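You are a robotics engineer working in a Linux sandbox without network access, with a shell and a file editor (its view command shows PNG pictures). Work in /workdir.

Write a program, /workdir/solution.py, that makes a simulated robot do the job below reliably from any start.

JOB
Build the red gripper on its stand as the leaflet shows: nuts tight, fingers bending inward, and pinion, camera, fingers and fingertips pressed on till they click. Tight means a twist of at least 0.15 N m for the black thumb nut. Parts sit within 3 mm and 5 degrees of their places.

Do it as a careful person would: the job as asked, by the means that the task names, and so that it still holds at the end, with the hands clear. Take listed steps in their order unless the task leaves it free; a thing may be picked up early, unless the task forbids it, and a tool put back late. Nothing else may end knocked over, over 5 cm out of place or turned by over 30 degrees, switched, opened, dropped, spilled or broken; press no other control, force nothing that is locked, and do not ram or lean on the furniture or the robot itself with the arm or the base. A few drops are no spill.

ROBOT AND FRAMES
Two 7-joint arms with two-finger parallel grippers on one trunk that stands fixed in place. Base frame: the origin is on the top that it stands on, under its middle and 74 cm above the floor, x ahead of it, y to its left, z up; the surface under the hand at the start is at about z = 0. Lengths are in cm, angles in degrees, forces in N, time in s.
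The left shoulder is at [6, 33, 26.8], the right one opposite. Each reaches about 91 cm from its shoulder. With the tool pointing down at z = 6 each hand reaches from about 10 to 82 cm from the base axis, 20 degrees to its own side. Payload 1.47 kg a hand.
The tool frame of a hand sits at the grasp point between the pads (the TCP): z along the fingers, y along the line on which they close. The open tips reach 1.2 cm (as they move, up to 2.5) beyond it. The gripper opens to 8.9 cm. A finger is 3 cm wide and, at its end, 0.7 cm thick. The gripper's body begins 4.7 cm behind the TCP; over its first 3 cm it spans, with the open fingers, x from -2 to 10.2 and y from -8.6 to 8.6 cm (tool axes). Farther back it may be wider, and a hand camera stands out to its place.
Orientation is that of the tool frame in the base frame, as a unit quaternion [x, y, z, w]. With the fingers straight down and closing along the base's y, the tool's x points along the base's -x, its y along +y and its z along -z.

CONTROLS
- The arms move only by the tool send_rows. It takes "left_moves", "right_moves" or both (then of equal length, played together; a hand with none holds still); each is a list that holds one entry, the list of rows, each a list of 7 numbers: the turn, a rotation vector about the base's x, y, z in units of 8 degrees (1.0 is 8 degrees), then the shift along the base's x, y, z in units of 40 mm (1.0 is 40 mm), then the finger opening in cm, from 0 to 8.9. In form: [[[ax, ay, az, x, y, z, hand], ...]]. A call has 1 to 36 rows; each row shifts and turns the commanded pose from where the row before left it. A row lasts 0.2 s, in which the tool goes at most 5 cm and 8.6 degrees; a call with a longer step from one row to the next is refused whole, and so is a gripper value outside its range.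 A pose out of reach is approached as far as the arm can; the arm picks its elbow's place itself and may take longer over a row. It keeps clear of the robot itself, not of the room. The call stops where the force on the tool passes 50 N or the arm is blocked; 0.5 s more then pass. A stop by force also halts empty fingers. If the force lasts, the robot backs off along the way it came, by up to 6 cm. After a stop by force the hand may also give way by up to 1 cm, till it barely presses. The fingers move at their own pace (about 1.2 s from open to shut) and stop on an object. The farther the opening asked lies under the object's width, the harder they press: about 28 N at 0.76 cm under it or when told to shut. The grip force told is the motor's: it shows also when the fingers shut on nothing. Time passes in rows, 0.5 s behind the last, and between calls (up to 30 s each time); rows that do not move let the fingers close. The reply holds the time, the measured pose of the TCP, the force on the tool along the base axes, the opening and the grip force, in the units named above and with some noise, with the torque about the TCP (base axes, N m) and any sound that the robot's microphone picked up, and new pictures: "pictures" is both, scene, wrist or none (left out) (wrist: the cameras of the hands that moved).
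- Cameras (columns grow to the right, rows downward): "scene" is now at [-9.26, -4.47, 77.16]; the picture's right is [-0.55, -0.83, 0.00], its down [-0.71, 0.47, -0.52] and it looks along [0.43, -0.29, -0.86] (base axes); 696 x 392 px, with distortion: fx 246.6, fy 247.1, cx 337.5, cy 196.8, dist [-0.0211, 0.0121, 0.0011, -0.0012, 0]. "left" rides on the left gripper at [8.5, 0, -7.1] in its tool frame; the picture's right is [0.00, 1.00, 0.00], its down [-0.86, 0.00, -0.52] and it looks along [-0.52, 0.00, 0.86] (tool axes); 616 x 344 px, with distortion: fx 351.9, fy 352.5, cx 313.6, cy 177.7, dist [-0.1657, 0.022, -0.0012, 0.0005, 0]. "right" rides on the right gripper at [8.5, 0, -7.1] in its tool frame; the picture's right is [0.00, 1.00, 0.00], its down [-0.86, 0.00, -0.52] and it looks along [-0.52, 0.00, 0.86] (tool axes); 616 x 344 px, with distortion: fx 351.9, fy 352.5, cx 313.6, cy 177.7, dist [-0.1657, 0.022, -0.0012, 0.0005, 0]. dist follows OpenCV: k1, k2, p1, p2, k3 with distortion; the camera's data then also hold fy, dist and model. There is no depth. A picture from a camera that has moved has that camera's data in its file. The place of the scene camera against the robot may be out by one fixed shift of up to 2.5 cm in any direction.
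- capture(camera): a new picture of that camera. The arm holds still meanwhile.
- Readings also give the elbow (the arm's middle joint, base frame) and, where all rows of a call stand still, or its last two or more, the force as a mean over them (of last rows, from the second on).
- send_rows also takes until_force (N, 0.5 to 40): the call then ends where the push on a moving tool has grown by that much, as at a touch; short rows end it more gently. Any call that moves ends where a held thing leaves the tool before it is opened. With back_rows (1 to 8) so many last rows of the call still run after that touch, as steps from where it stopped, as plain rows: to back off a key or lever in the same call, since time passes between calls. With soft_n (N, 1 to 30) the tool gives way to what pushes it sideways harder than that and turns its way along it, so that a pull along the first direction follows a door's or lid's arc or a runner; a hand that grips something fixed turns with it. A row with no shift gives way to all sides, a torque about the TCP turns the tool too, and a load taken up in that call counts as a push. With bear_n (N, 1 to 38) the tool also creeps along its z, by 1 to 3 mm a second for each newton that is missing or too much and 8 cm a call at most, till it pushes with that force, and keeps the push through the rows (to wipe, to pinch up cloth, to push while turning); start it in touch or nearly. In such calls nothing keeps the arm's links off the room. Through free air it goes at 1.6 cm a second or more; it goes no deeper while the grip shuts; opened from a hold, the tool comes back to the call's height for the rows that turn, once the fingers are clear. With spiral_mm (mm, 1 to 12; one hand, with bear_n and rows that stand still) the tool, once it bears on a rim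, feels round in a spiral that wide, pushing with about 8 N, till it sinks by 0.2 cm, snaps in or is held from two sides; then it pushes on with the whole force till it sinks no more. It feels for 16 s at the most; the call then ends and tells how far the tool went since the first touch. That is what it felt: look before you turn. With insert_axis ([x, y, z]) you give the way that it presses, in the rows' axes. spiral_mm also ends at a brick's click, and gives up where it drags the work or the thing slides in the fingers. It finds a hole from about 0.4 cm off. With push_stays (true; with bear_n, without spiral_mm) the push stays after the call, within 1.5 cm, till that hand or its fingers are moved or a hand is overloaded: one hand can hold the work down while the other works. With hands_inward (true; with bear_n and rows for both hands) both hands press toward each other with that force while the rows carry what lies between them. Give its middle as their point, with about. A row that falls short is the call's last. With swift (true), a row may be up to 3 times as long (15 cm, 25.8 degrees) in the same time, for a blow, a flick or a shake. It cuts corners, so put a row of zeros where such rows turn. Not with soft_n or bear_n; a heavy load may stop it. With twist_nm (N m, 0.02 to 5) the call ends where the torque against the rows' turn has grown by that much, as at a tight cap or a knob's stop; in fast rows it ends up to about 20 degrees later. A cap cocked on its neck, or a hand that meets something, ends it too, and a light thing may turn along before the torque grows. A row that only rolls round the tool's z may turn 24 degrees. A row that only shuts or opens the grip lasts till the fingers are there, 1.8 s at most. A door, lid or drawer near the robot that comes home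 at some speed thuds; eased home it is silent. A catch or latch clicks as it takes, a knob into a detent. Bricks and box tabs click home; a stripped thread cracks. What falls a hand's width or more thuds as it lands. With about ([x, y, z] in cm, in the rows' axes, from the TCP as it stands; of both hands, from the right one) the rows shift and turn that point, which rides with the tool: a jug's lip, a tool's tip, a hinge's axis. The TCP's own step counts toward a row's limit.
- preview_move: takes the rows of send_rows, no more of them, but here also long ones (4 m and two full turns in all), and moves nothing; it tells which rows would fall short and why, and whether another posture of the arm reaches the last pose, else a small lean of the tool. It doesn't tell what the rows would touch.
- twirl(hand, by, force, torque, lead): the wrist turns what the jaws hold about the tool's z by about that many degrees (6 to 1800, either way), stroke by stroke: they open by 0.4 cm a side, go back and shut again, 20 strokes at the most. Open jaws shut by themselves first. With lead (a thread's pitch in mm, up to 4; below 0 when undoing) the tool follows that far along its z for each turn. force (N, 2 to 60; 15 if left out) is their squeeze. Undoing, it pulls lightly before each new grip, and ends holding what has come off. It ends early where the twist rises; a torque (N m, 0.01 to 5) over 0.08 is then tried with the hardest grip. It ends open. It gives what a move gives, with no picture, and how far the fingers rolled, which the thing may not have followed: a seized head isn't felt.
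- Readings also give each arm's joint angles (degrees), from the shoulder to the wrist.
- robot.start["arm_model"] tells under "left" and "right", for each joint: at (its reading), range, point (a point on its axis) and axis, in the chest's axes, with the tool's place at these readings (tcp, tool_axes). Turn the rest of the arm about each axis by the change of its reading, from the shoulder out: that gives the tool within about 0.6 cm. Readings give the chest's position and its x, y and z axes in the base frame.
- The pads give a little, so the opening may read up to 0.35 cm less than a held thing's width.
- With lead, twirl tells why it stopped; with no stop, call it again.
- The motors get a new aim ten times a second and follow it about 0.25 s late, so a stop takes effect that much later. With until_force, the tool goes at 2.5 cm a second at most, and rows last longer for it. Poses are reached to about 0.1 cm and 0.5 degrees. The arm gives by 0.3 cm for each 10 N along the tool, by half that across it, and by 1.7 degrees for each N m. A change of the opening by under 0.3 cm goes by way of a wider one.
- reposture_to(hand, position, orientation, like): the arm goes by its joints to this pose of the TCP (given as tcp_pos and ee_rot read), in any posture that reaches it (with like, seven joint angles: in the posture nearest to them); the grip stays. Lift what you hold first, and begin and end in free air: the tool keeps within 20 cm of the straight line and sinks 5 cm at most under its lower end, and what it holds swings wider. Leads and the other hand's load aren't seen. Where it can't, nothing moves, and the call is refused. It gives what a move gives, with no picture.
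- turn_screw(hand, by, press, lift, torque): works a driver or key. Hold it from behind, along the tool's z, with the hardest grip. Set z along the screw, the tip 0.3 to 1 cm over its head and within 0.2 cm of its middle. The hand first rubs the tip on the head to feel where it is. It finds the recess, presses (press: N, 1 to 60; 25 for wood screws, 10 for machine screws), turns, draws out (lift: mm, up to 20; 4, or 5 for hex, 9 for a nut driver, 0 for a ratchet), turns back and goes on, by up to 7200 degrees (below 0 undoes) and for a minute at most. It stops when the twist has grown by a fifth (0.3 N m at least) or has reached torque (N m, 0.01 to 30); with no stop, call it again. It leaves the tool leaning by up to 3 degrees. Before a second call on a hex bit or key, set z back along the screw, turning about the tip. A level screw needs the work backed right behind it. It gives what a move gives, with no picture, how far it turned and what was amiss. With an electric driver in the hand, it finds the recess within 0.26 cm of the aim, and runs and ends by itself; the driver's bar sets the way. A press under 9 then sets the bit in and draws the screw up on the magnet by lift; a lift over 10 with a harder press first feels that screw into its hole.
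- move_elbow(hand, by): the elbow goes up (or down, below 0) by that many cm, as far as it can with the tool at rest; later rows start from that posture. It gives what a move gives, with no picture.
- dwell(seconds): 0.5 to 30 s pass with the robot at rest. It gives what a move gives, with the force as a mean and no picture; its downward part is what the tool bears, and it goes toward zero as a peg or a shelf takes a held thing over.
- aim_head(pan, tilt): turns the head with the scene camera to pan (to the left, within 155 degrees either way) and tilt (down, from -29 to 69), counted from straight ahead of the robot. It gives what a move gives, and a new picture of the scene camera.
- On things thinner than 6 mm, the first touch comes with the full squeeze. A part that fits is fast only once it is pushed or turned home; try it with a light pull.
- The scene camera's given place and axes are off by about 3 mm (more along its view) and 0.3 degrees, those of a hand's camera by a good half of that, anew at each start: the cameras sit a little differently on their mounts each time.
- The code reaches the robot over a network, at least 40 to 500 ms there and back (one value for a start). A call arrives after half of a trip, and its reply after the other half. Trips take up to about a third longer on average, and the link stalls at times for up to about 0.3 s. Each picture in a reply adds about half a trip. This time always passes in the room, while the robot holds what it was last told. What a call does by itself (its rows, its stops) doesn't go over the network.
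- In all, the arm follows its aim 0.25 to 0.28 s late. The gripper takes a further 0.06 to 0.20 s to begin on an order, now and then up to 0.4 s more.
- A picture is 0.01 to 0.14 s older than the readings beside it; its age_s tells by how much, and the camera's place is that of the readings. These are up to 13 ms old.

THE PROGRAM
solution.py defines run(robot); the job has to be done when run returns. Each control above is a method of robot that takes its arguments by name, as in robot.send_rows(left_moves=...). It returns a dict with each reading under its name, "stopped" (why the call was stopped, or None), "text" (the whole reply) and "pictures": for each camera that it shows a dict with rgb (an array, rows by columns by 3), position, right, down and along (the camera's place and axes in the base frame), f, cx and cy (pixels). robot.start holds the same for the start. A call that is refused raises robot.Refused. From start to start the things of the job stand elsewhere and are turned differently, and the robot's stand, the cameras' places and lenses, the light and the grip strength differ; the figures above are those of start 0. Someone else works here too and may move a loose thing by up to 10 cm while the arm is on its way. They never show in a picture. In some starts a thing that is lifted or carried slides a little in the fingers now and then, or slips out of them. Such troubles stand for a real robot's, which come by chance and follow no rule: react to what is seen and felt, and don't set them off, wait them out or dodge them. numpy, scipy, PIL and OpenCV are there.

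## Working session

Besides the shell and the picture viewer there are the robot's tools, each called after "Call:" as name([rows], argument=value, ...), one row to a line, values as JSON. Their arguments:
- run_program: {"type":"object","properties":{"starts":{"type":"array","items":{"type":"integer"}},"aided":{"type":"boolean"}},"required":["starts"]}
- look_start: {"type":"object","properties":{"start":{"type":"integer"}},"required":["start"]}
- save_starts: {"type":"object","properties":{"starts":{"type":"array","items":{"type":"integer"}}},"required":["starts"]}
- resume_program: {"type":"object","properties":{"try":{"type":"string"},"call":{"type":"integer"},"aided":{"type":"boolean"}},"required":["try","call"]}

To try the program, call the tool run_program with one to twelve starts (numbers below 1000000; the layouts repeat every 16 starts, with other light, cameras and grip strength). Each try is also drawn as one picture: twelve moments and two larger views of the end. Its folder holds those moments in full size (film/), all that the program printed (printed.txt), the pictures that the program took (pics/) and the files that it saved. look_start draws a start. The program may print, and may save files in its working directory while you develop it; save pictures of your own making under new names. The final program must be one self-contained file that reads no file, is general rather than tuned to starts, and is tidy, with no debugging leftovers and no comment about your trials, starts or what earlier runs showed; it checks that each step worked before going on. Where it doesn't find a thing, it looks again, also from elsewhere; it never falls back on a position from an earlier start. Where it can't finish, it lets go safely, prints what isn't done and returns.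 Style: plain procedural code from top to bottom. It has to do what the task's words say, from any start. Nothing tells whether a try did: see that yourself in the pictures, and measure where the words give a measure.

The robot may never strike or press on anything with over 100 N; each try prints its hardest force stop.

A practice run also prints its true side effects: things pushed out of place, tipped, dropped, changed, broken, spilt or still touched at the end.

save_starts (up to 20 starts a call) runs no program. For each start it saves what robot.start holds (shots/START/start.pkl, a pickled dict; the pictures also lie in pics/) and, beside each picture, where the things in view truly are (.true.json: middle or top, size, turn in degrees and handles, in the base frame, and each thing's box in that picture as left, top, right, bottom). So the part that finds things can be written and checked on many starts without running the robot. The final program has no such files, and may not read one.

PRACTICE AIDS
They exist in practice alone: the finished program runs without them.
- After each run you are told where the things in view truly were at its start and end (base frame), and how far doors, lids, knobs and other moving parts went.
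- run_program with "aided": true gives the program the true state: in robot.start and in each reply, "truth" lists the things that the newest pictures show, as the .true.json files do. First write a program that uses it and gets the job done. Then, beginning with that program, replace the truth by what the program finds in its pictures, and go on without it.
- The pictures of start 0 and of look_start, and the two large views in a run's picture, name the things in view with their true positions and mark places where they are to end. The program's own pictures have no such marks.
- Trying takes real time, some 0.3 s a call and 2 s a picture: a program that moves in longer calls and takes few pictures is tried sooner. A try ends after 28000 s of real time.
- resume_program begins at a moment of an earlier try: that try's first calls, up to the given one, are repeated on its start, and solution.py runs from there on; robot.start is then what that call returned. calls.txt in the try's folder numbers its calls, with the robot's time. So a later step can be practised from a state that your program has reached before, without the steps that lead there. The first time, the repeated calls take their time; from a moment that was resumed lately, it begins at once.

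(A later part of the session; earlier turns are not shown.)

Call:
run_program(starts=[256,257,258,259,260,261,262,263,264,265,266,267])

```text
start 256: the program ran to its end; ended at 1786 s after 609 calls; force stops 0; side effects: gb thrust tipped; gb thrust was pushed out of place; gb thrust is still touched; picture: runs/040_start256/film.png
truly, at the start (base frame, cm): servo motor middle [19.5, -9.5, 2.5], turned -153.0 degrees; motor driver middle [21.5, -25.8, 1.6], turned 85.0 degrees; spacer sleeve middle [9.6, -46.5, 1.1], turned 87.0 degrees; spacer sleeve middle [37.4, -14.5, 1.1], turned -113.0 degrees; spacer sleeve middle [17.0, -25.0, 1.1], turned 29.0 degrees; spacer sleeve middle [22.5, -42.8, 1.1], turned 40.0 degrees; guide deck middle [36.5, -24.6, 0.8], turned -79.0 degrees; slotted cover middle [29.6, -90.4, 0.7], turned -5.0 degrees; toothed slider middle [21.9, -31.7, 1.6], turned 37.0 degrees; toothed slider middle [43.5, -71.9, 1.6], turned 148.0 degrees; black thumb nut middle [36.0, -55.4, 1.0], turned -125.0 degrees; black thumb nut middle [19.8, -72.2, 1.0], turned 57.0 degrees; black thumb nut middle [39.0, -40.5, 1.0], turned 45.0 degrees; black thumb nut middle [10.4, -42.2, 1.0], turned -1.0 degrees; brass pinion middle [31.1, -7.0, 0.5], turned 81.0 degrees; gripper finger middle [20.4, -57.9, 2.9], turned -70.0 degrees
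truly, at the end (base frame, cm): servo motor middle [29.3, -47.0, 4.9], turned -90.0 degrees; spacer sleeve middle [26.2, -54.2, 4.9], turned 88.0 degrees; spacer sleeve middle [32.4, -54.2, 4.9], turned -50.0 degrees; spacer sleeve middle [26.2, -41.9, 4.9], turned 179.0 degrees; guide deck middle [29.3, -48.1, 6.8], turned -90.0 degrees; slotted cover middle [29.3, -48.1, 8.3], turned 90.0 degrees; black thumb nut middle [26.2, -54.2, 9.4], turned 78.0 degrees; black thumb nut middle [32.4, -54.2, 9.4], turned 146.0 degrees; black thumb nut middle [26.2, -41.8, 9.4], turned 110.0 degrees; black thumb nut middle [32.4, -41.8, 9.4], turned 100.0 degrees; gripper finger middle [29.3, -44.8, 11.4], turned -90.0 degrees; rubber fingertip middle [29.3, -45.6, 13.9], turned 90.0 degrees; gripper finger middle [29.4, -51.3, 11.4], turned 89.0 degrees; rubber fingertip middle [29.4, -50.5, 13.9], turned 89.0 degrees; palm camera middle [29.3, -48.1, 9.2], turned 105.0 degrees; small bearing middle [-1.6, 76.9, 33.5], turned 57.0 degrees
The gripper is built.

start 257: the program ran to its end; ended at 1815 s after 599 calls; force stops 0; side effects: none; picture: runs/040_start257/film.png
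truly, at the start (base frame, cm): servo motor middle [19.5, -12.6, 2.5], turned 179.0 degrees; motor driver middle [20.9, 35.7, 1.6], turned -88.0 degrees; spacer sleeve middle [7.4, 20.4, 1.1], turned 151.0 degrees; spacer sleeve middle [12.1, 18.1, 1.1], turned -71.0 degrees; spacer sleeve middle [30.7, 26.1, 1.1], turned -50.0 degrees; guide deck middle [38.4, 31.5, 0.8], turned -80.0 degrees; slotted cover middle [32.1, -3.8, 0.7], turned 179.0 degrees; toothed slider middle [24.4, 29.9, 1.6], turned 94.0 degrees; toothed slider middle [28.6, -22.1, 1.6], turned 70.0 degrees; black thumb nut middle [12.5, 23.5, 1.0], turned -150.0 degrees; black thumb nut middle [28.0, -16.0, 1.0], turned 85.0 degrees; black thumb nut middle [19.1, 6.0, 1.0], turned -164.0 degrees; black thumb nut middle [23.5, -27.6, 1.0], turned -173.0 degrees; brass pinion middle [39.1, 16.6, 0.5], turned 148.0 degrees; gripper finger middle [11.9, 6.8, 2.9], turned -147.0 degrees; rubber fingertip middle [16.7, 13.5, 1.0], turned -179.0 degrees
truly, at the end (base frame, cm): spacer sleeve middle [26.3, 18.2, 4.9], turned -157.0 degrees; spacer sleeve middle [32.4, 18.1, 4.9], turned 33.0 degrees; spacer sleeve middle [32.5, 5.8, 4.9], turned -151.0 degrees; spacer sleeve middle [26.2, 5.7, 4.9], turned -87.0 degrees; guide deck middle [29.3, 12.0, 6.8], turned -90.0 degrees; slotted cover middle [29.4, 12.0, 8.3], turned -90.0 degrees; toothed slider middle [30.0, 10.8, 8.1], turned 90.0 degrees; black thumb nut middle [32.4, 5.8, 9.4], turned -110.0 degrees; black thumb nut middle [26.2, 18.2, 9.4], turned 119.0 degrees; black thumb nut middle [32.4, 18.2, 9.4], turned -32.0 degrees; black thumb nut middle [26.2, 5.8, 9.4], turned -5.0 degrees; gripper finger middle [29.4, 15.2, 11.4],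 turned -90.0 degrees; rubber fingertip middle [29.3, 9.7, 13.9], turned -89.0 degrees; gripper finger middle [29.3, 8.9, 11.4], turned 91.0 degrees; rubber fingertip middle [29.4, 14.4, 13.9], turned -90.0 degrees; palm camera middle [29.4, 12.0, 9.2], turned 104.0 degrees
The gripper is built.

start 258: the program ran to its end; ended at 618 s after 348 calls; force stops 0; side effects: none; picture: runs/040_start258/film.png
truly, at the start (base frame, cm): servo motor middle [41.0, 7.0, 2.5], turned -159.0 degrees; motor driver middle [53.9, 37.5, 1.6], turned -63.0 degrees; spacer sleeve middle [24.4, 21.8, 1.1], turned -92.0 degrees; spacer sleeve middle [19.4, 11.1, 1.1], turned -27.0 degrees; spacer sleeve middle [15.2, 24.3, 1.1], turned 101.0 degrees; spacer sleeve middle [29.6, 25.2, 1.1], turned 125.0 degrees; guide deck middle [40.4, 21.8, 0.8], turned -79.0 degrees; slotted cover middle [36.1, -6.3, 0.7], turned -70.0 degrees; toothed slider middle [20.9, 34.0, 1.6], turned -60.0 degrees; toothed slider middle [15.4, 1.9, 1.6], turned -150.0 degrees; black thumb nut middle [14.4, 8.7, 1.0], turned 172.0 degrees; black thumb nut middle [31.2, -22.2, 1.0], turned 93.0 degrees; black thumb nut middle [24.3, -17.3, 1.0], turned -20.0 degrees; black thumb nut middle [22.9, -4.8, 1.0], turned 102.0 degrees; brass pinion middle [32.2, 44.5, 0.5], turned -173.0 degrees; gripper finger middle [10.0, -12.7, 2.9], turned -160.0 degrees
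truly, at the end (base frame, cm): servo motor middle [29.2, 13.1, 4.9], turned -90.0 degrees; spacer sleeve middle [32.4, 5.8, 4.9], turned 142.0 degrees; spacer sleeve middle [32.4, 18.1, 4.9], turned 152.0 degrees; spacer sleeve middle [26.2, 18.2, 4.9], turned -46.0 degrees; guide deck middle [29.3, 12.0, 6.8], turned -90.0 degrees; slotted cover middle [36.1, -6.3, 0.7], turned -70.0 degrees; toothed slider middle [30.0, 43.9, 1.6], turned 60.0 degrees; toothed slider middle [15.4, 1.9, 1.6], turned -150.0 degrees; black thumb nut middle [14.4, 8.7, 1.0], turned 172.0 degrees; black thumb nut middle [31.2, -22.2, 1.0], turned 93.0 degrees; black thumb nut middle [24.3, -17.3, 1.0], turned -20.0 degrees; black thumb nut middle [22.9, -4.8, 1.0], turned 102.0 degrees; brass pinion middle [29.2, 12.1, 7.1], turned 136.0 degrees; gripper finger middle [10.0, -12.7, 2.9], turned -160.0 degrees; rubber fingertip middle [23.0, -12.4, 1.0], turned 174.0 degrees; gripper finger middle [20.3, 19.0, 2.9], turned 101.0 degrees
Not done: these parts are not on the stand: slider, slider, cover, nut, nut, nut, nut, camera, finger, finger, fingertip, fingertip

start 259: the program ran to its end; ended at 1908 s after 666 calls; force stops 0; side effects: none; picture: runs/040_start259/film.png
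truly, at the start (base frame, cm): servo motor middle [17.1, -24.9, 2.5], turned -86.0 degrees; motor driver middle [11.3, -12.4, 1.6], turned -15.0 degrees; spacer sleeve middle [38.1, -20.7, 1.1], turned 86.0 degrees; spacer sleeve middle [38.4, -24.2, 1.1], turned -17.0 degrees; spacer sleeve middle [45.2, -8.9, 1.1], turned -109.0 degrees; spacer sleeve middle [13.9, -19.8, 1.1], turned -123.0 degrees; guide deck middle [37.0, -10.3, 0.8], turned -86.0 degrees; slotted cover middle [32.7, -45.2, 0.7], turned -9.0 degrees; toothed slider middle [21.4, 12.5, 1.6], turned -46.0 degrees; toothed slider middle [49.2, -65.9, 1.6], turned 131.0 degrees; black thumb nut middle [24.9, -17.7, 1.0], turned -86.0 degrees; black thumb nut middle [28.8, -62.5, 1.0], turned 139.0 degrees; brass pinion middle [18.4, -17.6, 0.5], turned -164.0 degrees; gripper finger middle [7.1, -21.3, 2.9], turned -93.0 degrees; rubber fingertip middle [28.6, -15.0, 1.0], turned 10.0 degrees; gripper finger middle [42.9, -29.5, 2.9], turned 67.0 degrees
truly, at the end (base frame, cm): spacer sleeve middle [26.3, -34.2, 4.9], turned -25.0 degrees; spacer sleeve middle [32.5, -21.8, 4.9], turned 63.0 degrees; spacer sleeve middle [32.3, -34.2, 4.9], turned 149.0 degrees; spacer sleeve middle [26.2, -21.8, 4.9], turned -110.0 degrees; guide deck middle [29.3, -28.0, 6.8], turned -90.0 degrees; slotted cover middle [29.3, -28.0, 8.3], turned 90.0 degrees; toothed slider middle [30.0, -29.3, 8.1], turned 90.0 degrees; toothed slider middle [28.6, -26.8, 8.1], turned -90.0 degrees; black thumb nut middle [32.4, -21.8, 9.4], turned 20.0 degrees; black thumb nut middle [32.4, -34.2, 9.4], turned 30.0 degrees; black thumb nut middle [26.2, -34.2, 9.4], turned 66.0 degrees; black thumb nut middle [26.2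, -21.8, 9.4], turned -138.0 degrees; gripper finger middle [29.4, -31.2, 11.4], turned 90.0 degrees; rubber fingertip middle [29.4, -30.4, 13.9], turned -90.0 degrees; gripper finger middle [29.3, -24.9, 11.4], turned -90.0 degrees; rubber fingertip middle [29.3, -25.6, 13.9], turned -91.0 degrees
The gripper is built.

start 260: the program ran to its end; ended at 1803 s after 598 calls; force stops 0; side effects: none; picture: runs/040_start260/film.png
truly, at the start (base frame, cm): servo motor middle [20.9, -0.3, 2.5], turned -135.0 degrees; motor driver middle [39.4, 46.0, 1.6], turned -92.0 degrees; spacer sleeve middle [38.8, 17.6, 1.1], turned -47.0 degrees; spacer sleeve middle [29.2, 29.9, 1.1], turned -62.0 degrees; guide deck middle [2.4, 48.2, 0.8], turned -116.0 degrees; slotted cover middle [36.2, -1.0, 0.7], turned -79.0 degrees; toothed slider middle [43.5, -14.4, 1.6], turned -29.0 degrees; black thumb nut middle [34.3, 26.9, 1.0], turned 77.0 degrees; black thumb nut middle [11.7, -10.1, 1.0], turned 14.0 degrees; black thumb nut middle [32.2, -17.5, 1.0], turned -39.0 degrees; black thumb nut middle [18.3, -13.7, 1.0], turned 125.0 degrees; brass pinion middle [38.3, 28.6, 0.5], turned 179.0 degrees; gripper finger middle [17.1, 10.5, 2.9], turned 109.0 degrees; rubber fingertip middle [12.7, 12.4, 1.0], turned -5.0 degrees; gripper finger middle [21.3, -7.9, 2.9], turned -83.0 degrees; rubber fingertip middle [10.6, -0.9, 1.0], turned 3.0 degrees
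truly, at the end (base frame, cm): spacer sleeve middle [21.2, 23.1, 4.9], turned 24.0 degrees; spacer sleeve middle [27.4, 23.1, 4.9], turned 42.0 degrees; spacer sleeve middle [27.4, 10.7, 4.9], turned -139.0 degrees; spacer sleeve middle [21.2, 10.7, 4.9], turned -43.0 degrees; guide deck middle [24.3, 17.0, 6.8], turned 90.0 degrees; slotted cover middle [24.2, 16.9, 8.3], turned -90.0 degrees; toothed slider middle [24.9, 15.8, 8.1], turned 89.0 degrees; black thumb nut middle [27.4, 10.8, 9.4], turned 8.0 degrees; black thumb nut middle [21.2, 23.2, 9.4], turned 175.0 degrees; black thumb nut middle [27.4, 23.2, 9.4], turned 20.0 degrees; black thumb nut middle [21.2, 10.8, 9.4], turned 107.0 degrees; gripper finger middle [24.3, 20.2, 11.4], turned -90.0 degrees; rubber fingertip middle [24.3, 19.4, 13.9], turned 90.0 degrees; gripper finger middle [24.2, 13.8, 11.4], turned 89.0 degrees; rubber fingertip middle [24.3, 14.6, 13.9], turned -92.0 degrees; palm camera middle [24.2, 16.9, 9.2], turned -144.0 degrees
The gripper is built.

start 261: the program ran to its end; ended at 2142 s after 728 calls; force stops 0; side effects: none; picture: runs/040_start261/film.png
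truly, at the start (base frame, cm): servo motor middle [47.1, 57.0, 2.5], turned 152.0 degrees; motor driver middle [50.5, 48.9, 1.6], turned 43.0 degrees; spacer sleeve middle [35.1, 27.8, 1.1], turned 84.0 degrees; spacer sleeve middle [34.6, 44.8, 1.1], turned -6.0 degrees; spacer sleeve middle [21.9, 26.1, 1.1], turned -110.0 degrees; spacer sleeve middle [26.4, 22.5, 1.1], turned -105.0 degrees; guide deck middle [47.2, 26.8, 0.8], turned -148.0 degrees; slotted cover middle [15.4, 6.4, 0.7], turned -146.0 degrees; toothed slider middle [55.6, 39.7, 1.6], turned 82.0 degrees; toothed slider middle [4.1, 15.0, 1.6], turned 52.0 degrees; black thumb nut middle [5.5, -16.0, 1.0], turned -26.0 degrees; black thumb nut middle [34.3, 0.5, 1.0], turned 82.0 degrees; black thumb nut middle [21.6, 17.5, 1.0], turned -177.0 degrees; black thumb nut middle [6.3, -8.1, 1.0], turned -110.0 degrees; brass pinion middle [39.7, 16.2, 0.5], turned 37.0 degrees; gripper finger middle [28.4, 28.6, 2.9], turned -175.0 degrees
truly, at the end (base frame, cm): spacer sleeve middle [27.0, 9.4, 4.9], turned 178.0 degrees; guide deck middle [29.2, 16.0, 6.8], turned -135.0 degrees; slotted cover middle [29.3, 16.0, 8.3], turned -135.0 degrees; black thumb nut middle [22.6, 13.9, 9.4], turned 21.0 degrees; black thumb nut middle [27.0, 9.5, 9.4], turned 160.0 degrees; black thumb nut middle [35.8, 18.2, 9.4], turned 56.0 degrees; black thumb nut middle [31.4, 22.6, 9.4], turned -30.0 degrees; gripper finger middle [31.5, 18.3, 11.4], turned -135.0 degrees; rubber fingertip middle [30.9, 17.7, 13.9], turned -135.0 degrees; gripper finger middle [27.1, 13.8, 11.4], turned 45.0 degrees; rubber fingertip middle [27.6, 14.4, 13.9], turned -135.0 degrees; palm camera middle [29.3, 16.0, 9.2],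 turned -102.0 degrees
The gripper is built.

start 262: the program ran to its end; ended at 2529 s after 1006 calls; force stops 0; side effects: none; picture: runs/040_start262/film.png
truly, at the start (base frame, cm): servo motor middle [15.6, -25.3, 2.5], turned 1.0 degrees; motor driver middle [21.3, -14.6, 1.6], turned 106.0 degrees; spacer sleeve middle [42.8, -18.2, 1.1], turned -10.0 degrees; spacer sleeve middle [21.2, -5.6, 1.1], turned 180.0 degrees; spacer sleeve middle [35.1, 10.8, 1.1], turned -138.0 degrees; spacer sleeve middle [7.0, -3.3, 1.1], turned 57.0 degrees; guide deck middle [33.0, -8.8, 0.8], turned -102.0 degrees; slotted cover middle [31.7, -44.8, 0.7], turned -121.0 degrees; toothed slider middle [20.9, 9.1, 1.6], turned -180.0 degrees; toothed slider middle [24.8, -66.1, 1.6], turned 116.0 degrees; black thumb nut middle [34.2, -67.0, 1.0], turned -26.0 degrees; black thumb nut middle [35.5, -58.2, 1.0], turned 127.0 degrees; black thumb nut middle [22.9, -57.4, 1.0], turned 38.0 degrees; black thumb nut middle [20.6, -38.5, 1.0], turned 142.0 degrees; brass pinion middle [18.0, -20.3, 0.5], turned -169.0 degrees; gripper finger middle [37.4, -26.0, 2.9], turned 136.0 degrees
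truly, at the end (base frame, cm): spacer sleeve middle [26.2, -34.3, 4.9], turned 139.0 degrees; spacer sleeve middle [26.2, -21.8, 4.9], turned -164.0 degrees; guide deck middle [29.2, -28.0, 6.8], turned -90.0 degrees; slotted cover middle [31.7, -44.8, 0.7], turned -121.0 degrees; toothed slider middle [28.7, -26.7, 8.2], turned -91.0 degrees; toothed slider middle [24.8, -66.1, 1.6], turned 116.0 degrees; black thumb nut middle [34.2, -67.0, 1.0], turned -26.0 degrees; black thumb nut middle [35.5, -58.2, 1.0], turned 127.0 degrees; black thumb nut middle [22.9, -57.4, 1.0], turned 38.0 degrees; black thumb nut middle [20.6, -38.5, 1.0], turned 142.0 degrees; brass pinion middle [29.3, -28.1, 7.1], turned 179.0 degrees; gripper finger middle [37.4, -26.0, 2.9], turned 136.0 degrees; rubber fingertip middle [36.1, -31.7, 1.0], turned -88.0 degrees; gripper finger middle [42.0, -67.7, 2.9], turned -126.0 degrees; rubber fingertip middle [10.3, -40.6, 1.0], turned -7.0 degrees; palm camera middle [28.8, 6.1, 0.8], turned -41.0 degrees
Not done: these parts are not on the stand: slider, cover, nut, nut, nut, nut, camera, finger, finger, fingertip, fingertip

start 263: the program ran to its end; ended at 1660 s after 582 calls; force stops 0; side effects: none; picture: runs/040_start263/film.png
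truly, at the start (base frame, cm): servo motor middle [17.8, 19.5, 2.5], turned 63.0 degrees; motor driver middle [31.2, 46.5, 1.6], turned -32.0 degrees; spacer sleeve middle [65.3, 22.7, 1.1], turned 146.0 degrees; spacer sleeve middle [20.7, 25.4, 1.1], turned -84.0 degrees; spacer sleeve middle [26.0, 29.5, 1.1], turned -98.0 degrees; spacer sleeve middle [42.1, 23.6, 1.1], turned 162.0 degrees; guide deck middle [51.9, 21.3, 0.8], turned -129.0 degrees; slotted cover middle [9.0, -16.6, 0.7], turned 50.0 degrees; toothed slider middle [39.7, 33.9, 1.6], turned -65.0 degrees; toothed slider middle [26.4, -18.6, 1.6], turned -42.0 degrees; black thumb nut middle [33.5, 1.4, 1.0], turned -169.0 degrees; black thumb nut middle [13.4, 10.5, 1.0], turned -27.0 degrees; black thumb nut middle [19.6, -12.3, 1.0], turned -39.0 degrees; black thumb nut middle [36.7, 10.4, 1.0], turned -127.0 degrees; brass pinion middle [43.6, 37.9, 0.5], turned -98.0 degrees; gripper finger middle [17.3, 7.1, 2.9], turned -117.0 degrees
truly, at the end (base frame, cm): motor driver middle [26.7, 13.5, 4.0], turned 45.0 degrees; spacer sleeve middle [31.4, 22.6, 4.9], turned -151.0 degrees; spacer sleeve middle [35.8, 18.2, 4.9], turned -95.0 degrees; spacer sleeve middle [22.6, 13.8, 4.9], turned -129.0 degrees; spacer sleeve middle [27.0, 9.4, 4.9], turned 20.0 degrees; guide deck middle [29.2, 16.1, 6.8], turned -135.0 degrees; slotted cover middle [29.3, 16.1, 8.3], turned 45.0 degrees; black thumb nut middle [22.6, 13.9, 9.4], turned 57.0 degrees; black thumb nut middle [27.0, 9.5, 9.4], turned 38.0 degrees; black thumb nut middle [31.4, 22.6, 9.4], turned 122.0 degrees; black thumb nut middle [35.8, 18.2, 9.4], turned -116.0 degrees; gripper finger middle [31.4, 18.3, 11.4], turned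 -134.0 degrees; rubber fingertip middle [30.9, 17.7, 13.9], turned 45.0 degrees; gripper finger middle [26.9, 13.7, 11.4], turned 46.0 degrees; rubber fingertip middle [27.5, 14.3, 13.9], turned 44.0 degrees; palm camera middle [29.3, 16.1, 9.2], turned 155.0 degrees
The gripper is built.

start 264: the program ran to its end; ended at 1928 s after 629 calls; force stops 0; side effects: none; picture: runs/040_start264/film.png
truly, at the start (base frame, cm): servo motor middle [58.1, 20.1, 2.5], turned 54.0 degrees; motor driver middle [29.5, 39.5, 1.6], turned 37.0 degrees; spacer sleeve middle [56.9, 47.0, 1.1], turned 108.0 degrees; spacer sleeve middle [20.9, 16.5, 1.1], turned 176.0 degrees; spacer sleeve middle [41.0, 9.9, 1.1], turned 47.0 degrees; spacer sleeve middle [41.7, 21.4, 1.1], turned -110.0 degrees; guide deck middle [52.4, 25.2, 0.8], turned -135.0 degrees; slotted cover middle [18.6, -5.4, 0.7], turned -149.0 degrees; toothed slider middle [34.5, 56.1, 1.6], turned 96.0 degrees; toothed slider middle [-9.0, 5.4, 1.6], turned 48.0 degrees; black thumb nut middle [25.3, 7.0, 1.0], turned 100.0 degrees; black thumb nut middle [-1.3, -14.8, 1.0], turned 103.0 degrees; black thumb nut middle [15.5, 24.6, 1.0], turned -161.0 degrees; black thumb nut middle [29.1, -23.1, 1.0], turned 78.0 degrees; brass pinion middle [33.4, 33.5, 0.5], turned -180.0 degrees; gripper finger middle [5.5, 20.2, 2.9], turned -129.0 degrees
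truly, at the end (base frame, cm): motor driver middle [26.7, 13.5, 4.0], turned 44.0 degrees; spacer sleeve middle [27.1, 9.5, 4.9], turned -6.0 degrees; spacer sleeve middle [22.6, 13.8, 4.9], turned -126.0 degrees; spacer sleeve middle [35.8, 18.2, 4.9], turned 15.0 degrees; spacer sleeve middle [31.4, 22.6, 4.9], turned 44.0 degrees; guide deck middle [29.2, 16.1, 6.8], turned -135.0 degrees; slotted cover middle [29.2, 16.0, 8.3], turned -135.0 degrees; toothed slider middle [28.8, 14.7, 8.1], turned 45.0 degrees; black thumb nut middle [31.4, 22.6, 9.4], turned -162.0 degrees; black thumb nut middle [22.6, 13.9, 9.4], turned 111.0 degrees; black thumb nut middle [35.8, 18.2, 9.4], turned 162.0 degrees; black thumb nut middle [27.0, 9.5, 9.4], turned 28.0 degrees; gripper finger middle [26.9, 13.8, 11.4], turned 46.0 degrees; rubber fingertip middle [27.5, 14.4, 13.9], turned 45.0 degrees; gripper finger middle [31.5, 18.4, 11.4], turned -135.0 degrees; rubber fingertip middle [31.0, 17.8, 13.9], turned 46.0 degrees
The gripper is built.

start 265: the program ran to its end; ended at 1700 s after 605 calls; force stops 0; side effects: none; picture: runs/040_start265/film.png
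truly, at the start (base frame, cm): servo motor middle [11.1, -20.0, 2.5], turned -74.0 degrees; motor driver middle [21.7, -7.7, 1.6], turned -151.0 degrees; spacer sleeve middle [23.6, -23.0, 1.1], turned -159.0 degrees; spacer sleeve middle [27.7, -26.3, 1.1], turned -142.0 degrees; spacer sleeve middle [36.3, -32.4, 1.1], turned -153.0 degrees; spacer sleeve middle [34.6, -22.9, 1.1], turned 82.0 degrees; guide deck middle [41.4, -22.3, 0.8], turned 90.0 degrees; slotted cover middle [39.9, -57.0, 0.7], turned -100.0 degrees; toothed slider middle [17.3, 3.5, 1.6], turned 66.0 degrees; toothed slider middle [38.6, -44.4, 1.6], turned 82.0 degrees; black thumb nut middle [30.8, -80.2, 1.0], turned -123.0 degrees; black thumb nut middle [22.8, -44.4, 1.0], turned 115.0 degrees; black thumb nut middle [16.6, -73.3, 1.0], turned 89.0 degrees; black thumb nut middle [27.7, -55.3, 1.0], turned -41.0 degrees; brass pinion middle [5.9, -23.6, 0.5], turned -90.0 degrees; gripper finger middle [23.9, -64.0, 2.9], turned 88.0 degrees
truly, at the end (base frame, cm): spacer sleeve middle [32.4, -44.2, 4.9], turned 135.0 degrees; spacer sleeve middle [26.2, -44.3, 4.9], turned 126.0 degrees; guide deck middle [29.3, -38.0, 6.8], turned 90.0 degrees; slotted cover middle [29.3, -38.1, 8.3], turned -90.0 degrees; black thumb nut middle [26.2, -31.8, 9.4], turned 53.0 degrees; black thumb nut middle [32.4, -44.2, 9.4], turned 152.0 degrees; black thumb nut middle [26.2, -44.2, 9.4], turned -46.0 degrees; black thumb nut middle [32.4, -31.8, 9.4], turned -39.0 degrees; gripper finger middle [29.4, -41.1, 11.4], turned 89.0 degrees; rubber fingertip middle [29.3, -35.6, 13.9], turned -92.0 degrees; gripper finger middle [29.3, -34.8, 11.4], turned -92.0 degrees; rubber fingertip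 middle [29.4, -40.3, 13.9], turned -92.0 degrees; palm camera middle [29.3, -38.1, 9.2], turned 14.0 degrees; folded orange t-shirt middle [-18.5, 85.0, 3.1], turned 1.0 degrees; folded orange t-shirt middle [-18.9, 85.3, 1.0], turned -1.0 degrees
The gripper is built.

start 266: the program ran to its end; ended at 1872 s after 629 calls; force stops 0; side effects: none; picture: runs/040_start266/film.png
truly, at the start (base frame, cm): servo motor middle [20.4, 32.6, 2.5], turned -127.0 degrees; motor driver middle [24.1, 25.3, 1.6], turned -11.0 degrees; spacer sleeve middle [44.9, 25.4, 1.1], turned -33.0 degrees; spacer sleeve middle [40.5, 2.9, 1.1], turned 111.0 degrees; spacer sleeve middle [22.3, 18.7, 1.1], turned 101.0 degrees; spacer sleeve middle [53.3, 42.9, 1.1], turned -148.0 degrees; guide deck middle [32.2, 40.0, 0.8], turned -14.0 degrees; slotted cover middle [26.0, -1.4, 0.7], turned -79.0 degrees; toothed slider middle [49.7, 18.4, 1.6], turned -107.0 degrees; toothed slider middle [9.2, -6.6, 1.6], turned -21.0 degrees; black thumb nut middle [28.6, -18.7, 1.0], turned -141.0 degrees; black thumb nut middle [2.2, -12.0, 1.0], turned 77.0 degrees; black thumb nut middle [0.7, 20.2, 1.0], turned 19.0 degrees; black thumb nut middle [34.1, 11.0, 1.0], turned 1.0 degrees; brass pinion middle [52.6, 27.5, 0.5], turned -56.0 degrees; gripper finger middle [17.6, 13.8, 2.9], turned 26.0 degrees
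truly, at the end (base frame, cm): spacer sleeve middle [22.7, 13.9, 4.9], turned 24.0 degrees; spacer sleeve middle [35.8, 18.2, 4.9], turned 59.0 degrees; spacer sleeve middle [27.0, 9.5, 4.9], turned -38.0 degrees; spacer sleeve middle [31.5, 22.6, 4.9], turned 157.0 degrees; guide deck middle [29.3, 16.1, 6.8], turned -135.0 degrees; slotted cover middle [29.2, 16.1, 8.3], turned -135.0 degrees; black thumb nut middle [27.0, 9.5, 9.4], turned 116.0 degrees; black thumb nut middle [22.6, 13.9, 9.4], turned -3.0 degrees; black thumb nut middle [31.4, 22.6, 9.4], turned 40.0 degrees; black thumb nut middle [35.8, 18.2, 9.4], turned 11.0 degrees; gripper finger middle [26.9, 13.7, 11.4], turned 45.0 degrees; rubber fingertip middle [27.4, 14.3, 13.9], turned -134.0 degrees; gripper finger middle [31.5, 18.4, 11.4], turned -132.0 degrees; rubber fingertip middle [31.0, 17.8, 13.9], turned -135.0 degrees; palm camera middle [29.2, 16.1, 9.2], turned -94.0 degrees
The gripper is built.

start 267: the program ran to its end; ended at 2330 s after 800 calls; force stops 0; side effects: none; picture: runs/040_start267/film.png
truly, at the start (base frame, cm): motor driver middle [36.5, 18.4, 1.6], turned 75.0 degrees; spacer sleeve middle [28.2, 40.6, 1.1], turned -104.0 degrees; spacer sleeve middle [17.5, 8.1, 1.1], turned -109.0 degrees; spacer sleeve middle [23.5, 29.5, 1.1], turned -11.0 degrees; spacer sleeve middle [26.0, 56.6, 1.1], turned 35.0 degrees; guide deck middle [33.0, 29.9, 0.8], turned 110.0 degrees; slotted cover middle [29.1, -2.8, 0.7], turned -68.0 degrees; toothed slider middle [30.1, -23.3, 1.6], turned 94.0 degrees; black thumb nut middle [8.3, -22.0, 1.0], turned 92.0 degrees; black thumb nut middle [30.7, 11.3, 1.0], turned -10.0 degrees; black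 thumb nut middle [4.2, 8.8, 1.0], turned 116.0 degrees; black thumb nut middle [42.5, -5.3, 1.0], turned 122.0 degrees; brass pinion middle [10.3, 26.1, 0.5], turned -155.0 degrees; gripper finger middle [10.7, 20.6, 2.9], turned -103.0 degrees; rubber fingertip middle [6.9, -16.4, 1.0], turned 152.0 degrees; gripper finger middle [18.6, -6.0, 2.9], turned 177.0 degrees
truly, at the end (base frame, cm): motor driver middle [24.2, 13.5, 4.0], turned 90.0 degrees; spacer sleeve middle [27.5, 23.2, 4.9], turned -76.0 degrees; spacer sleeve middle [27.4, 10.8, 4.9], turned -62.0 degrees; guide deck middle [24.4, 17.0, 6.8], turned 90.0 degrees; slotted cover middle [24.4, 17.0, 8.3], turned -90.0 degrees; toothed slider middle [23.7, 18.3, 8.1], turned -91.0 degrees; black thumb nut middle [21.2, 10.8, 9.4], turned -20.0 degrees; black thumb nut middle [27.4, 23.2, 9.4], turned -4.0 degrees; black thumb nut middle [27.4, 10.8, 9.4], turned 10.0 degrees; black thumb nut middle [21.2, 23.2, 9.4], turned -22.0 degrees; gripper finger middle [24.4, 20.3, 11.4], turned -90.0 degrees; rubber fingertip middle [24.4, 14.7, 13.9], turned 90.0 degrees; gripper finger middle [24.4, 13.9, 11.4], turned 90.0 degrees; rubber fingertip middle [24.4, 19.5, 13.9], turned -90.0 degrees; palm camera middle [24.4, 17.0, 9.2], turned -22.0 degrees
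The gripper is built.
```

```bash
cd /workdir && for s in 256 258 262; do echo "=== $s"; grep -a "STEP\|LOST\|no pick\|set down\|Traceback\|not done\|isn't\|built" runs/040_start$s/log.txt | cut -c1-200 | head -70; done
```

```text
=== 256
94 #37 === STEP 0 driver cpu 40.075
134 #59   built driver [-0.023  0.108 -0.     0.175] 0.680
146 #66 === STEP 1 servo cpu 45.462
186 #89   built servo [-0.07   0.028 -0.    -0.239] 0.427
196 #96 === STEP 2 sleeve cpu 48.943
252 #120   built sleeve [ 0.105  0.014  0.    -0.   ] 0.824
252 #120 === STEP 3 sleeve cpu 55.589
297 #145   built sleeve [-0.007  0.006  0.    -0.   ] 0.782
297 #145 === STEP 4 sleeve cpu 57.995
332 #159 set down sleeve [ 30. -68.   0.] 0.000 0.000 [-44  23   0 123 -31  55 -36] -2.535 -14.373
381 #182   built sleeve [ 0.088 -0.031  0.     0.   ] 0.600
381 #182 === STEP 5 sleeve cpu 70.819
439 #212   built sleeve [-0.015  0.061  0.     0.   ] 0.816
439 #212 === STEP 6 deck cpu 78.597
481 #235   built deck [ 0.017  0.025  0.    -0.015] 0.704
481 #235 === STEP 7 pinion cpu 80.734
516 #254   built servo [ 0.037 -0.062  0.    -0.   ] 0.729
526 #260   built pinion [-0.017 -0.013 -0.    -0.   ] 0.513
526 #260 === STEP 8 slider cpu 82.989
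556 #274 set down slider [ 29.75 -21.35   0.  ] 0.000 0.000 [ 19   6   0 145  11  58  11] -3.984 -18.949
584 #289   built deck [-0.018  0.01   0.    -0.043] 0.822
584 #289   built pinion [ 0.041 -0.018 -0.     0.   ] 0.444
594 #295   built slider [-0.068  0.065  0.     0.012] 0.736
594 #295 === STEP 9 slider cpu 91.679
622 #311   built deck [ 0.021 -0.007  0.     0.036] 0.733
622 #311   built pinion [0. 0. 0. 0.] 0.000
635 #318   built slider [-0.081 -0.121  0.    -0.361] 0.644
635 #318 === STEP 10 cover cpu 93.684
677 #342   built cover [ 0.084  0.048  0.    -0.076] 0.728
677 #342 === STEP 11 nut cpu 95.230
703 #356 set down nut [ 38. -28.   0.] 0.000 0.000 [ -6  16   0 133  25  62  21] -3.873 -19.151
881 #379   built nut [-0.015  0.057  0.    -0.   ] 0.674
881 #379 === STEP 12 nut cpu 100.679
1080 #405   built nut [-0.009 -0.005  0.     0.   ] 0.623
1080 #405 === STEP 13 nut cpu 103.096
1263 #433   built nut [-0.047 -0.02   0.     0.   ] 0.669
1263 #433 === STEP 14 nut cpu 105.964
1293 #449 set down nut [ 38. -28.   0.] 0.000 0.000 [  9  -2   0 157   0  25   8] -3.741 -19.465
1535 #474   built nut [-0.058  0.004  0.     0.   ] 0.595
1535 #474 === STEP 15 camera cpu 113.760
1600 #501   built cover [-0.03  -0.032  0.    -0.004] 0.759
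1608 #507   built camera [-0.006 -0.037  0.    -0.   ] 0.693
1608 #507 === STEP 16 finger cpu 120.589
1642 #526   built slider [ 0.02   0.027  0.    -0.017] 0.642
1652 #532   built finger [-0.017 -0.01   0.    -0.073] 0.570
1652 #532 === STEP 17 finger cpu 125.418
1683 #548   built slider [-0.05   0.011 -0.     0.027] 0.772
1698 #556   built finger [-0.113 -0.041  0.    -0.517] 0.570
1698 #556 === STEP 18 fingertip cpu 127.617
1726 #572   built finger [ 0.027  0.003 -0.    -0.115] 0.535
1739 #580   built fingertip [-0.054 -0.113  0.     0.194] 0.718
1739 #580 === STEP 19 fingertip cpu 129.567
1770 #596   built finger [ 0.014  0.012 -0.     0.052] 0.513
1784 #604   built fingertip [ 0.006  0.03   0.    -0.114] 0.740
=== 258
108 #42 === STEP 0 driver cpu 40.268
147 #65   built driver [ 0.015 -0.021  0.     0.101] 0.632
158 #72 === STEP 1 servo cpu 43.703
193 #93   built servo [-0.004  0.002 -0.     0.185] 0.511
204 #100 === STEP 2 sleeve cpu 47.233
254 #123   built sleeve [ 0.071 -0.024  0.    -0.   ] 0.893
254 #123 === STEP 3 sleeve cpu 50.699
314 #148   built sleeve [-0.088  0.028  0.     0.   ] 0.797
314 #148 === STEP 4 sleeve cpu 60.076
348 #163 set down sleeve [60. 40.  0.] 0.000 0.000 [-17  32   0 109  42  48  56] -2.909 -17.668
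399 #188   built sleeve [ 0.086 -0.022  0.     0.   ] 0.716
399 #188 === STEP 5 sleeve cpu 71.713
452 #213   built sleeve [-0.059  0.074  0.    -0.   ] 0.749
452 #213 === STEP 6 deck cpu 74.740
493 #237   built deck [ 0.016 -0.02   0.    -0.049] 0.686
493 #237 === STEP 7 pinion cpu 76.782
527 #255   built servo [-0.04  -0.032  0.     0.   ] 0.778
536 #261   built pinion [ 0.012  0.041  0.    -0.   ] 0.521
536 #261 === STEP 8 slider cpu 79.672
572 #278 set down slider [59.35 37.75  0.  ] 0.000 0.000 [-10  30   0 110  21  45  65] -3.031 -10.248
580 #280 set down slider [60.562 37.726  0.   ] 0.000 0.000 [ -8  27   0 115  26  34  91] -2.901 None
583 #281 set down slider [57.726 39.438  0.   ] 0.000 0.000 [ -9  34   0 100   6  60  17] -2.743 None
587 #282 set down slider [62.274 40.562  0.   ] 0.000 0.000 [  -7   27    0  119  -17   21 -141] -2.808 None
591 #283 set down slider [28.312 42.376  0.   ] 0.000 0.000 [-28 -11   0 163  12  41  22] -2.774 -8.060
=== 262
104 #39 === STEP 0 driver cpu 50.423
149 #63   built driver [ 0.017  0.095 -0.    -0.086] 0.728
162 #70 === STEP 1 servo cpu 53.666
189 #83 set down servo [ 56. -56.   0.] 0.000 0.000 [-22  23   0 126  74  12  86] -2.727 -17.078
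235 #105   built servo [-0.093  0.012 -0.     1.391] 0.525
247 #112 === STEP 2 sleeve cpu 60.819
300 #135   built sleeve [ 0.068  0.051  0.    -0.   ] 0.751
300 #135 === STEP 3 sleeve cpu 63.477
347 #158   built sleeve [-0.076  0.025  0.    -0.   ] 0.857
347 #158 === STEP 4 sleeve cpu 65.983
411 #182   built sleeve [ 0.042  0.044  0.    -0.   ] 0.814
411 #182 === STEP 5 sleeve cpu 72.085
478 #206   built sleeve [ 0.033 -0.043  0.    -0.   ] 0.634
478 #206 === STEP 6 deck cpu 90.184
522 #230   built deck [-0.006  0.008  0.    -0.115] 0.767
522 #230 === STEP 7 pinion cpu 92.759
576 #255 set down pinion [30. -8.  0.] 0.000 0.000 [ 39  18   0 129  13  61  15] -4.249 -17.099
606 #270   built servo [ 0.086 -0.045  0.    -0.   ] 0.732
619 #277   built pinion [ 0.005 -0.016  0.     0.   ] 0.543
619 #277 === STEP 8 slider cpu 106.507
619 #277 no pick slider [ 25.398 -68.413]
656 #293   built deck [-0.04   0.002  0.    -0.046] 0.813
656 #293   built pinion [-0.011  0.029 -0.     0.   ] 0.503
667 #299   built slider [-0.028  0.032  0.    -0.477] 0.668
667 #299 === STEP 9 slider cpu 109.979
667 #299 no pick slider [ 25.398 -68.413]
675 #302 no pick slider [ 25.166 -68.391]
675 #302 no pick slider [ 25.166 -68.391]
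748 #331 no pick slider [ 25.137 -68.324]
748 #331 no pick slider [ 25.137 -68.324]
753 #333 no pick slider [ 25.103 -68.385]
753 #333 no pick slider [ 25.103 -68.385]
953 #411 no pick slider [ 25.168 -68.359]
953 #411 no pick slider [ 25.168 -68.359]
977 #419 no pick slider [ 25.179 -68.406]
977 #419 no pick slider [ 25.179 -68.406]
1152 #489 no pick slider [ 25.131 -68.37 ]
1152 #489 no pick slider [ 25.131 -68.37 ]
1236 #519 no pick slider [ 25.166 -68.401]
1236 #519 no pick slider [ 25.166 -68.401]
1258 #525 no pick slider [ 25.174 -68.351]
1258 #525 no pick slider [ 25.174 -68.351]
1287 #533 no pick slider [ 25.153 -68.346]
1287 #533 no pick slider [ 25.153 -68.346]
1466 #607 no pick slider [ 25.146 -68.379]
1466 #607 no pick slider [ 25.146 -68.379]
1556 #639 no pick slider [ 25.184 -68.39 ]
1556 #639 no pick slider [ 25.184 -68.39 ]
1579 #645 no pick slider [ 25.156 -68.369]
1579 #645 no pick slider [ 25.156 -68.369]
1607 #653 no pick slider [ 25.134 -68.344]
1607 #653 no pick slider [ 25.134 -68.344]
1787 #726 no pick slider [ 25.162 -68.376]
1787 #726 no pick slider [ 25.162 -68.376]
1850 #749 no pick slider [ 25.163 -68.382]
1850 #749 no pick slider [ 25.163 -68.382]
1876 #757 no pick slider [ 25.169 -68.345]
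1876 #757 no pick slider [ 25.169 -68.345]
1898 #763 no pick slider [ 25.146 -68.372]
1898 #763 no pick slider [ 25.146 -68.372]
2069 #836 no pick slider [ 25.137 -68.362]
2069 #836 no pick slider [ 25.137 -68.362]
2121 #855 no pick slider [ 25.156 -68.401]
2121 #855 no pick slider [ 25.156 -68.401]
2142 #861 no pick slider [ 25.165 -68.363]
2142 #861 no pick slider [ 25.165 -68.363]
2177 #873 no pick slider [ 25.131 -68.326]
2177 #873 no pick slider [ 25.131 -68.326]
2363 #950 no pick slider [ 25.138 -68.361]
2363 #950 no pick slider [ 25.138 -68.361]
```

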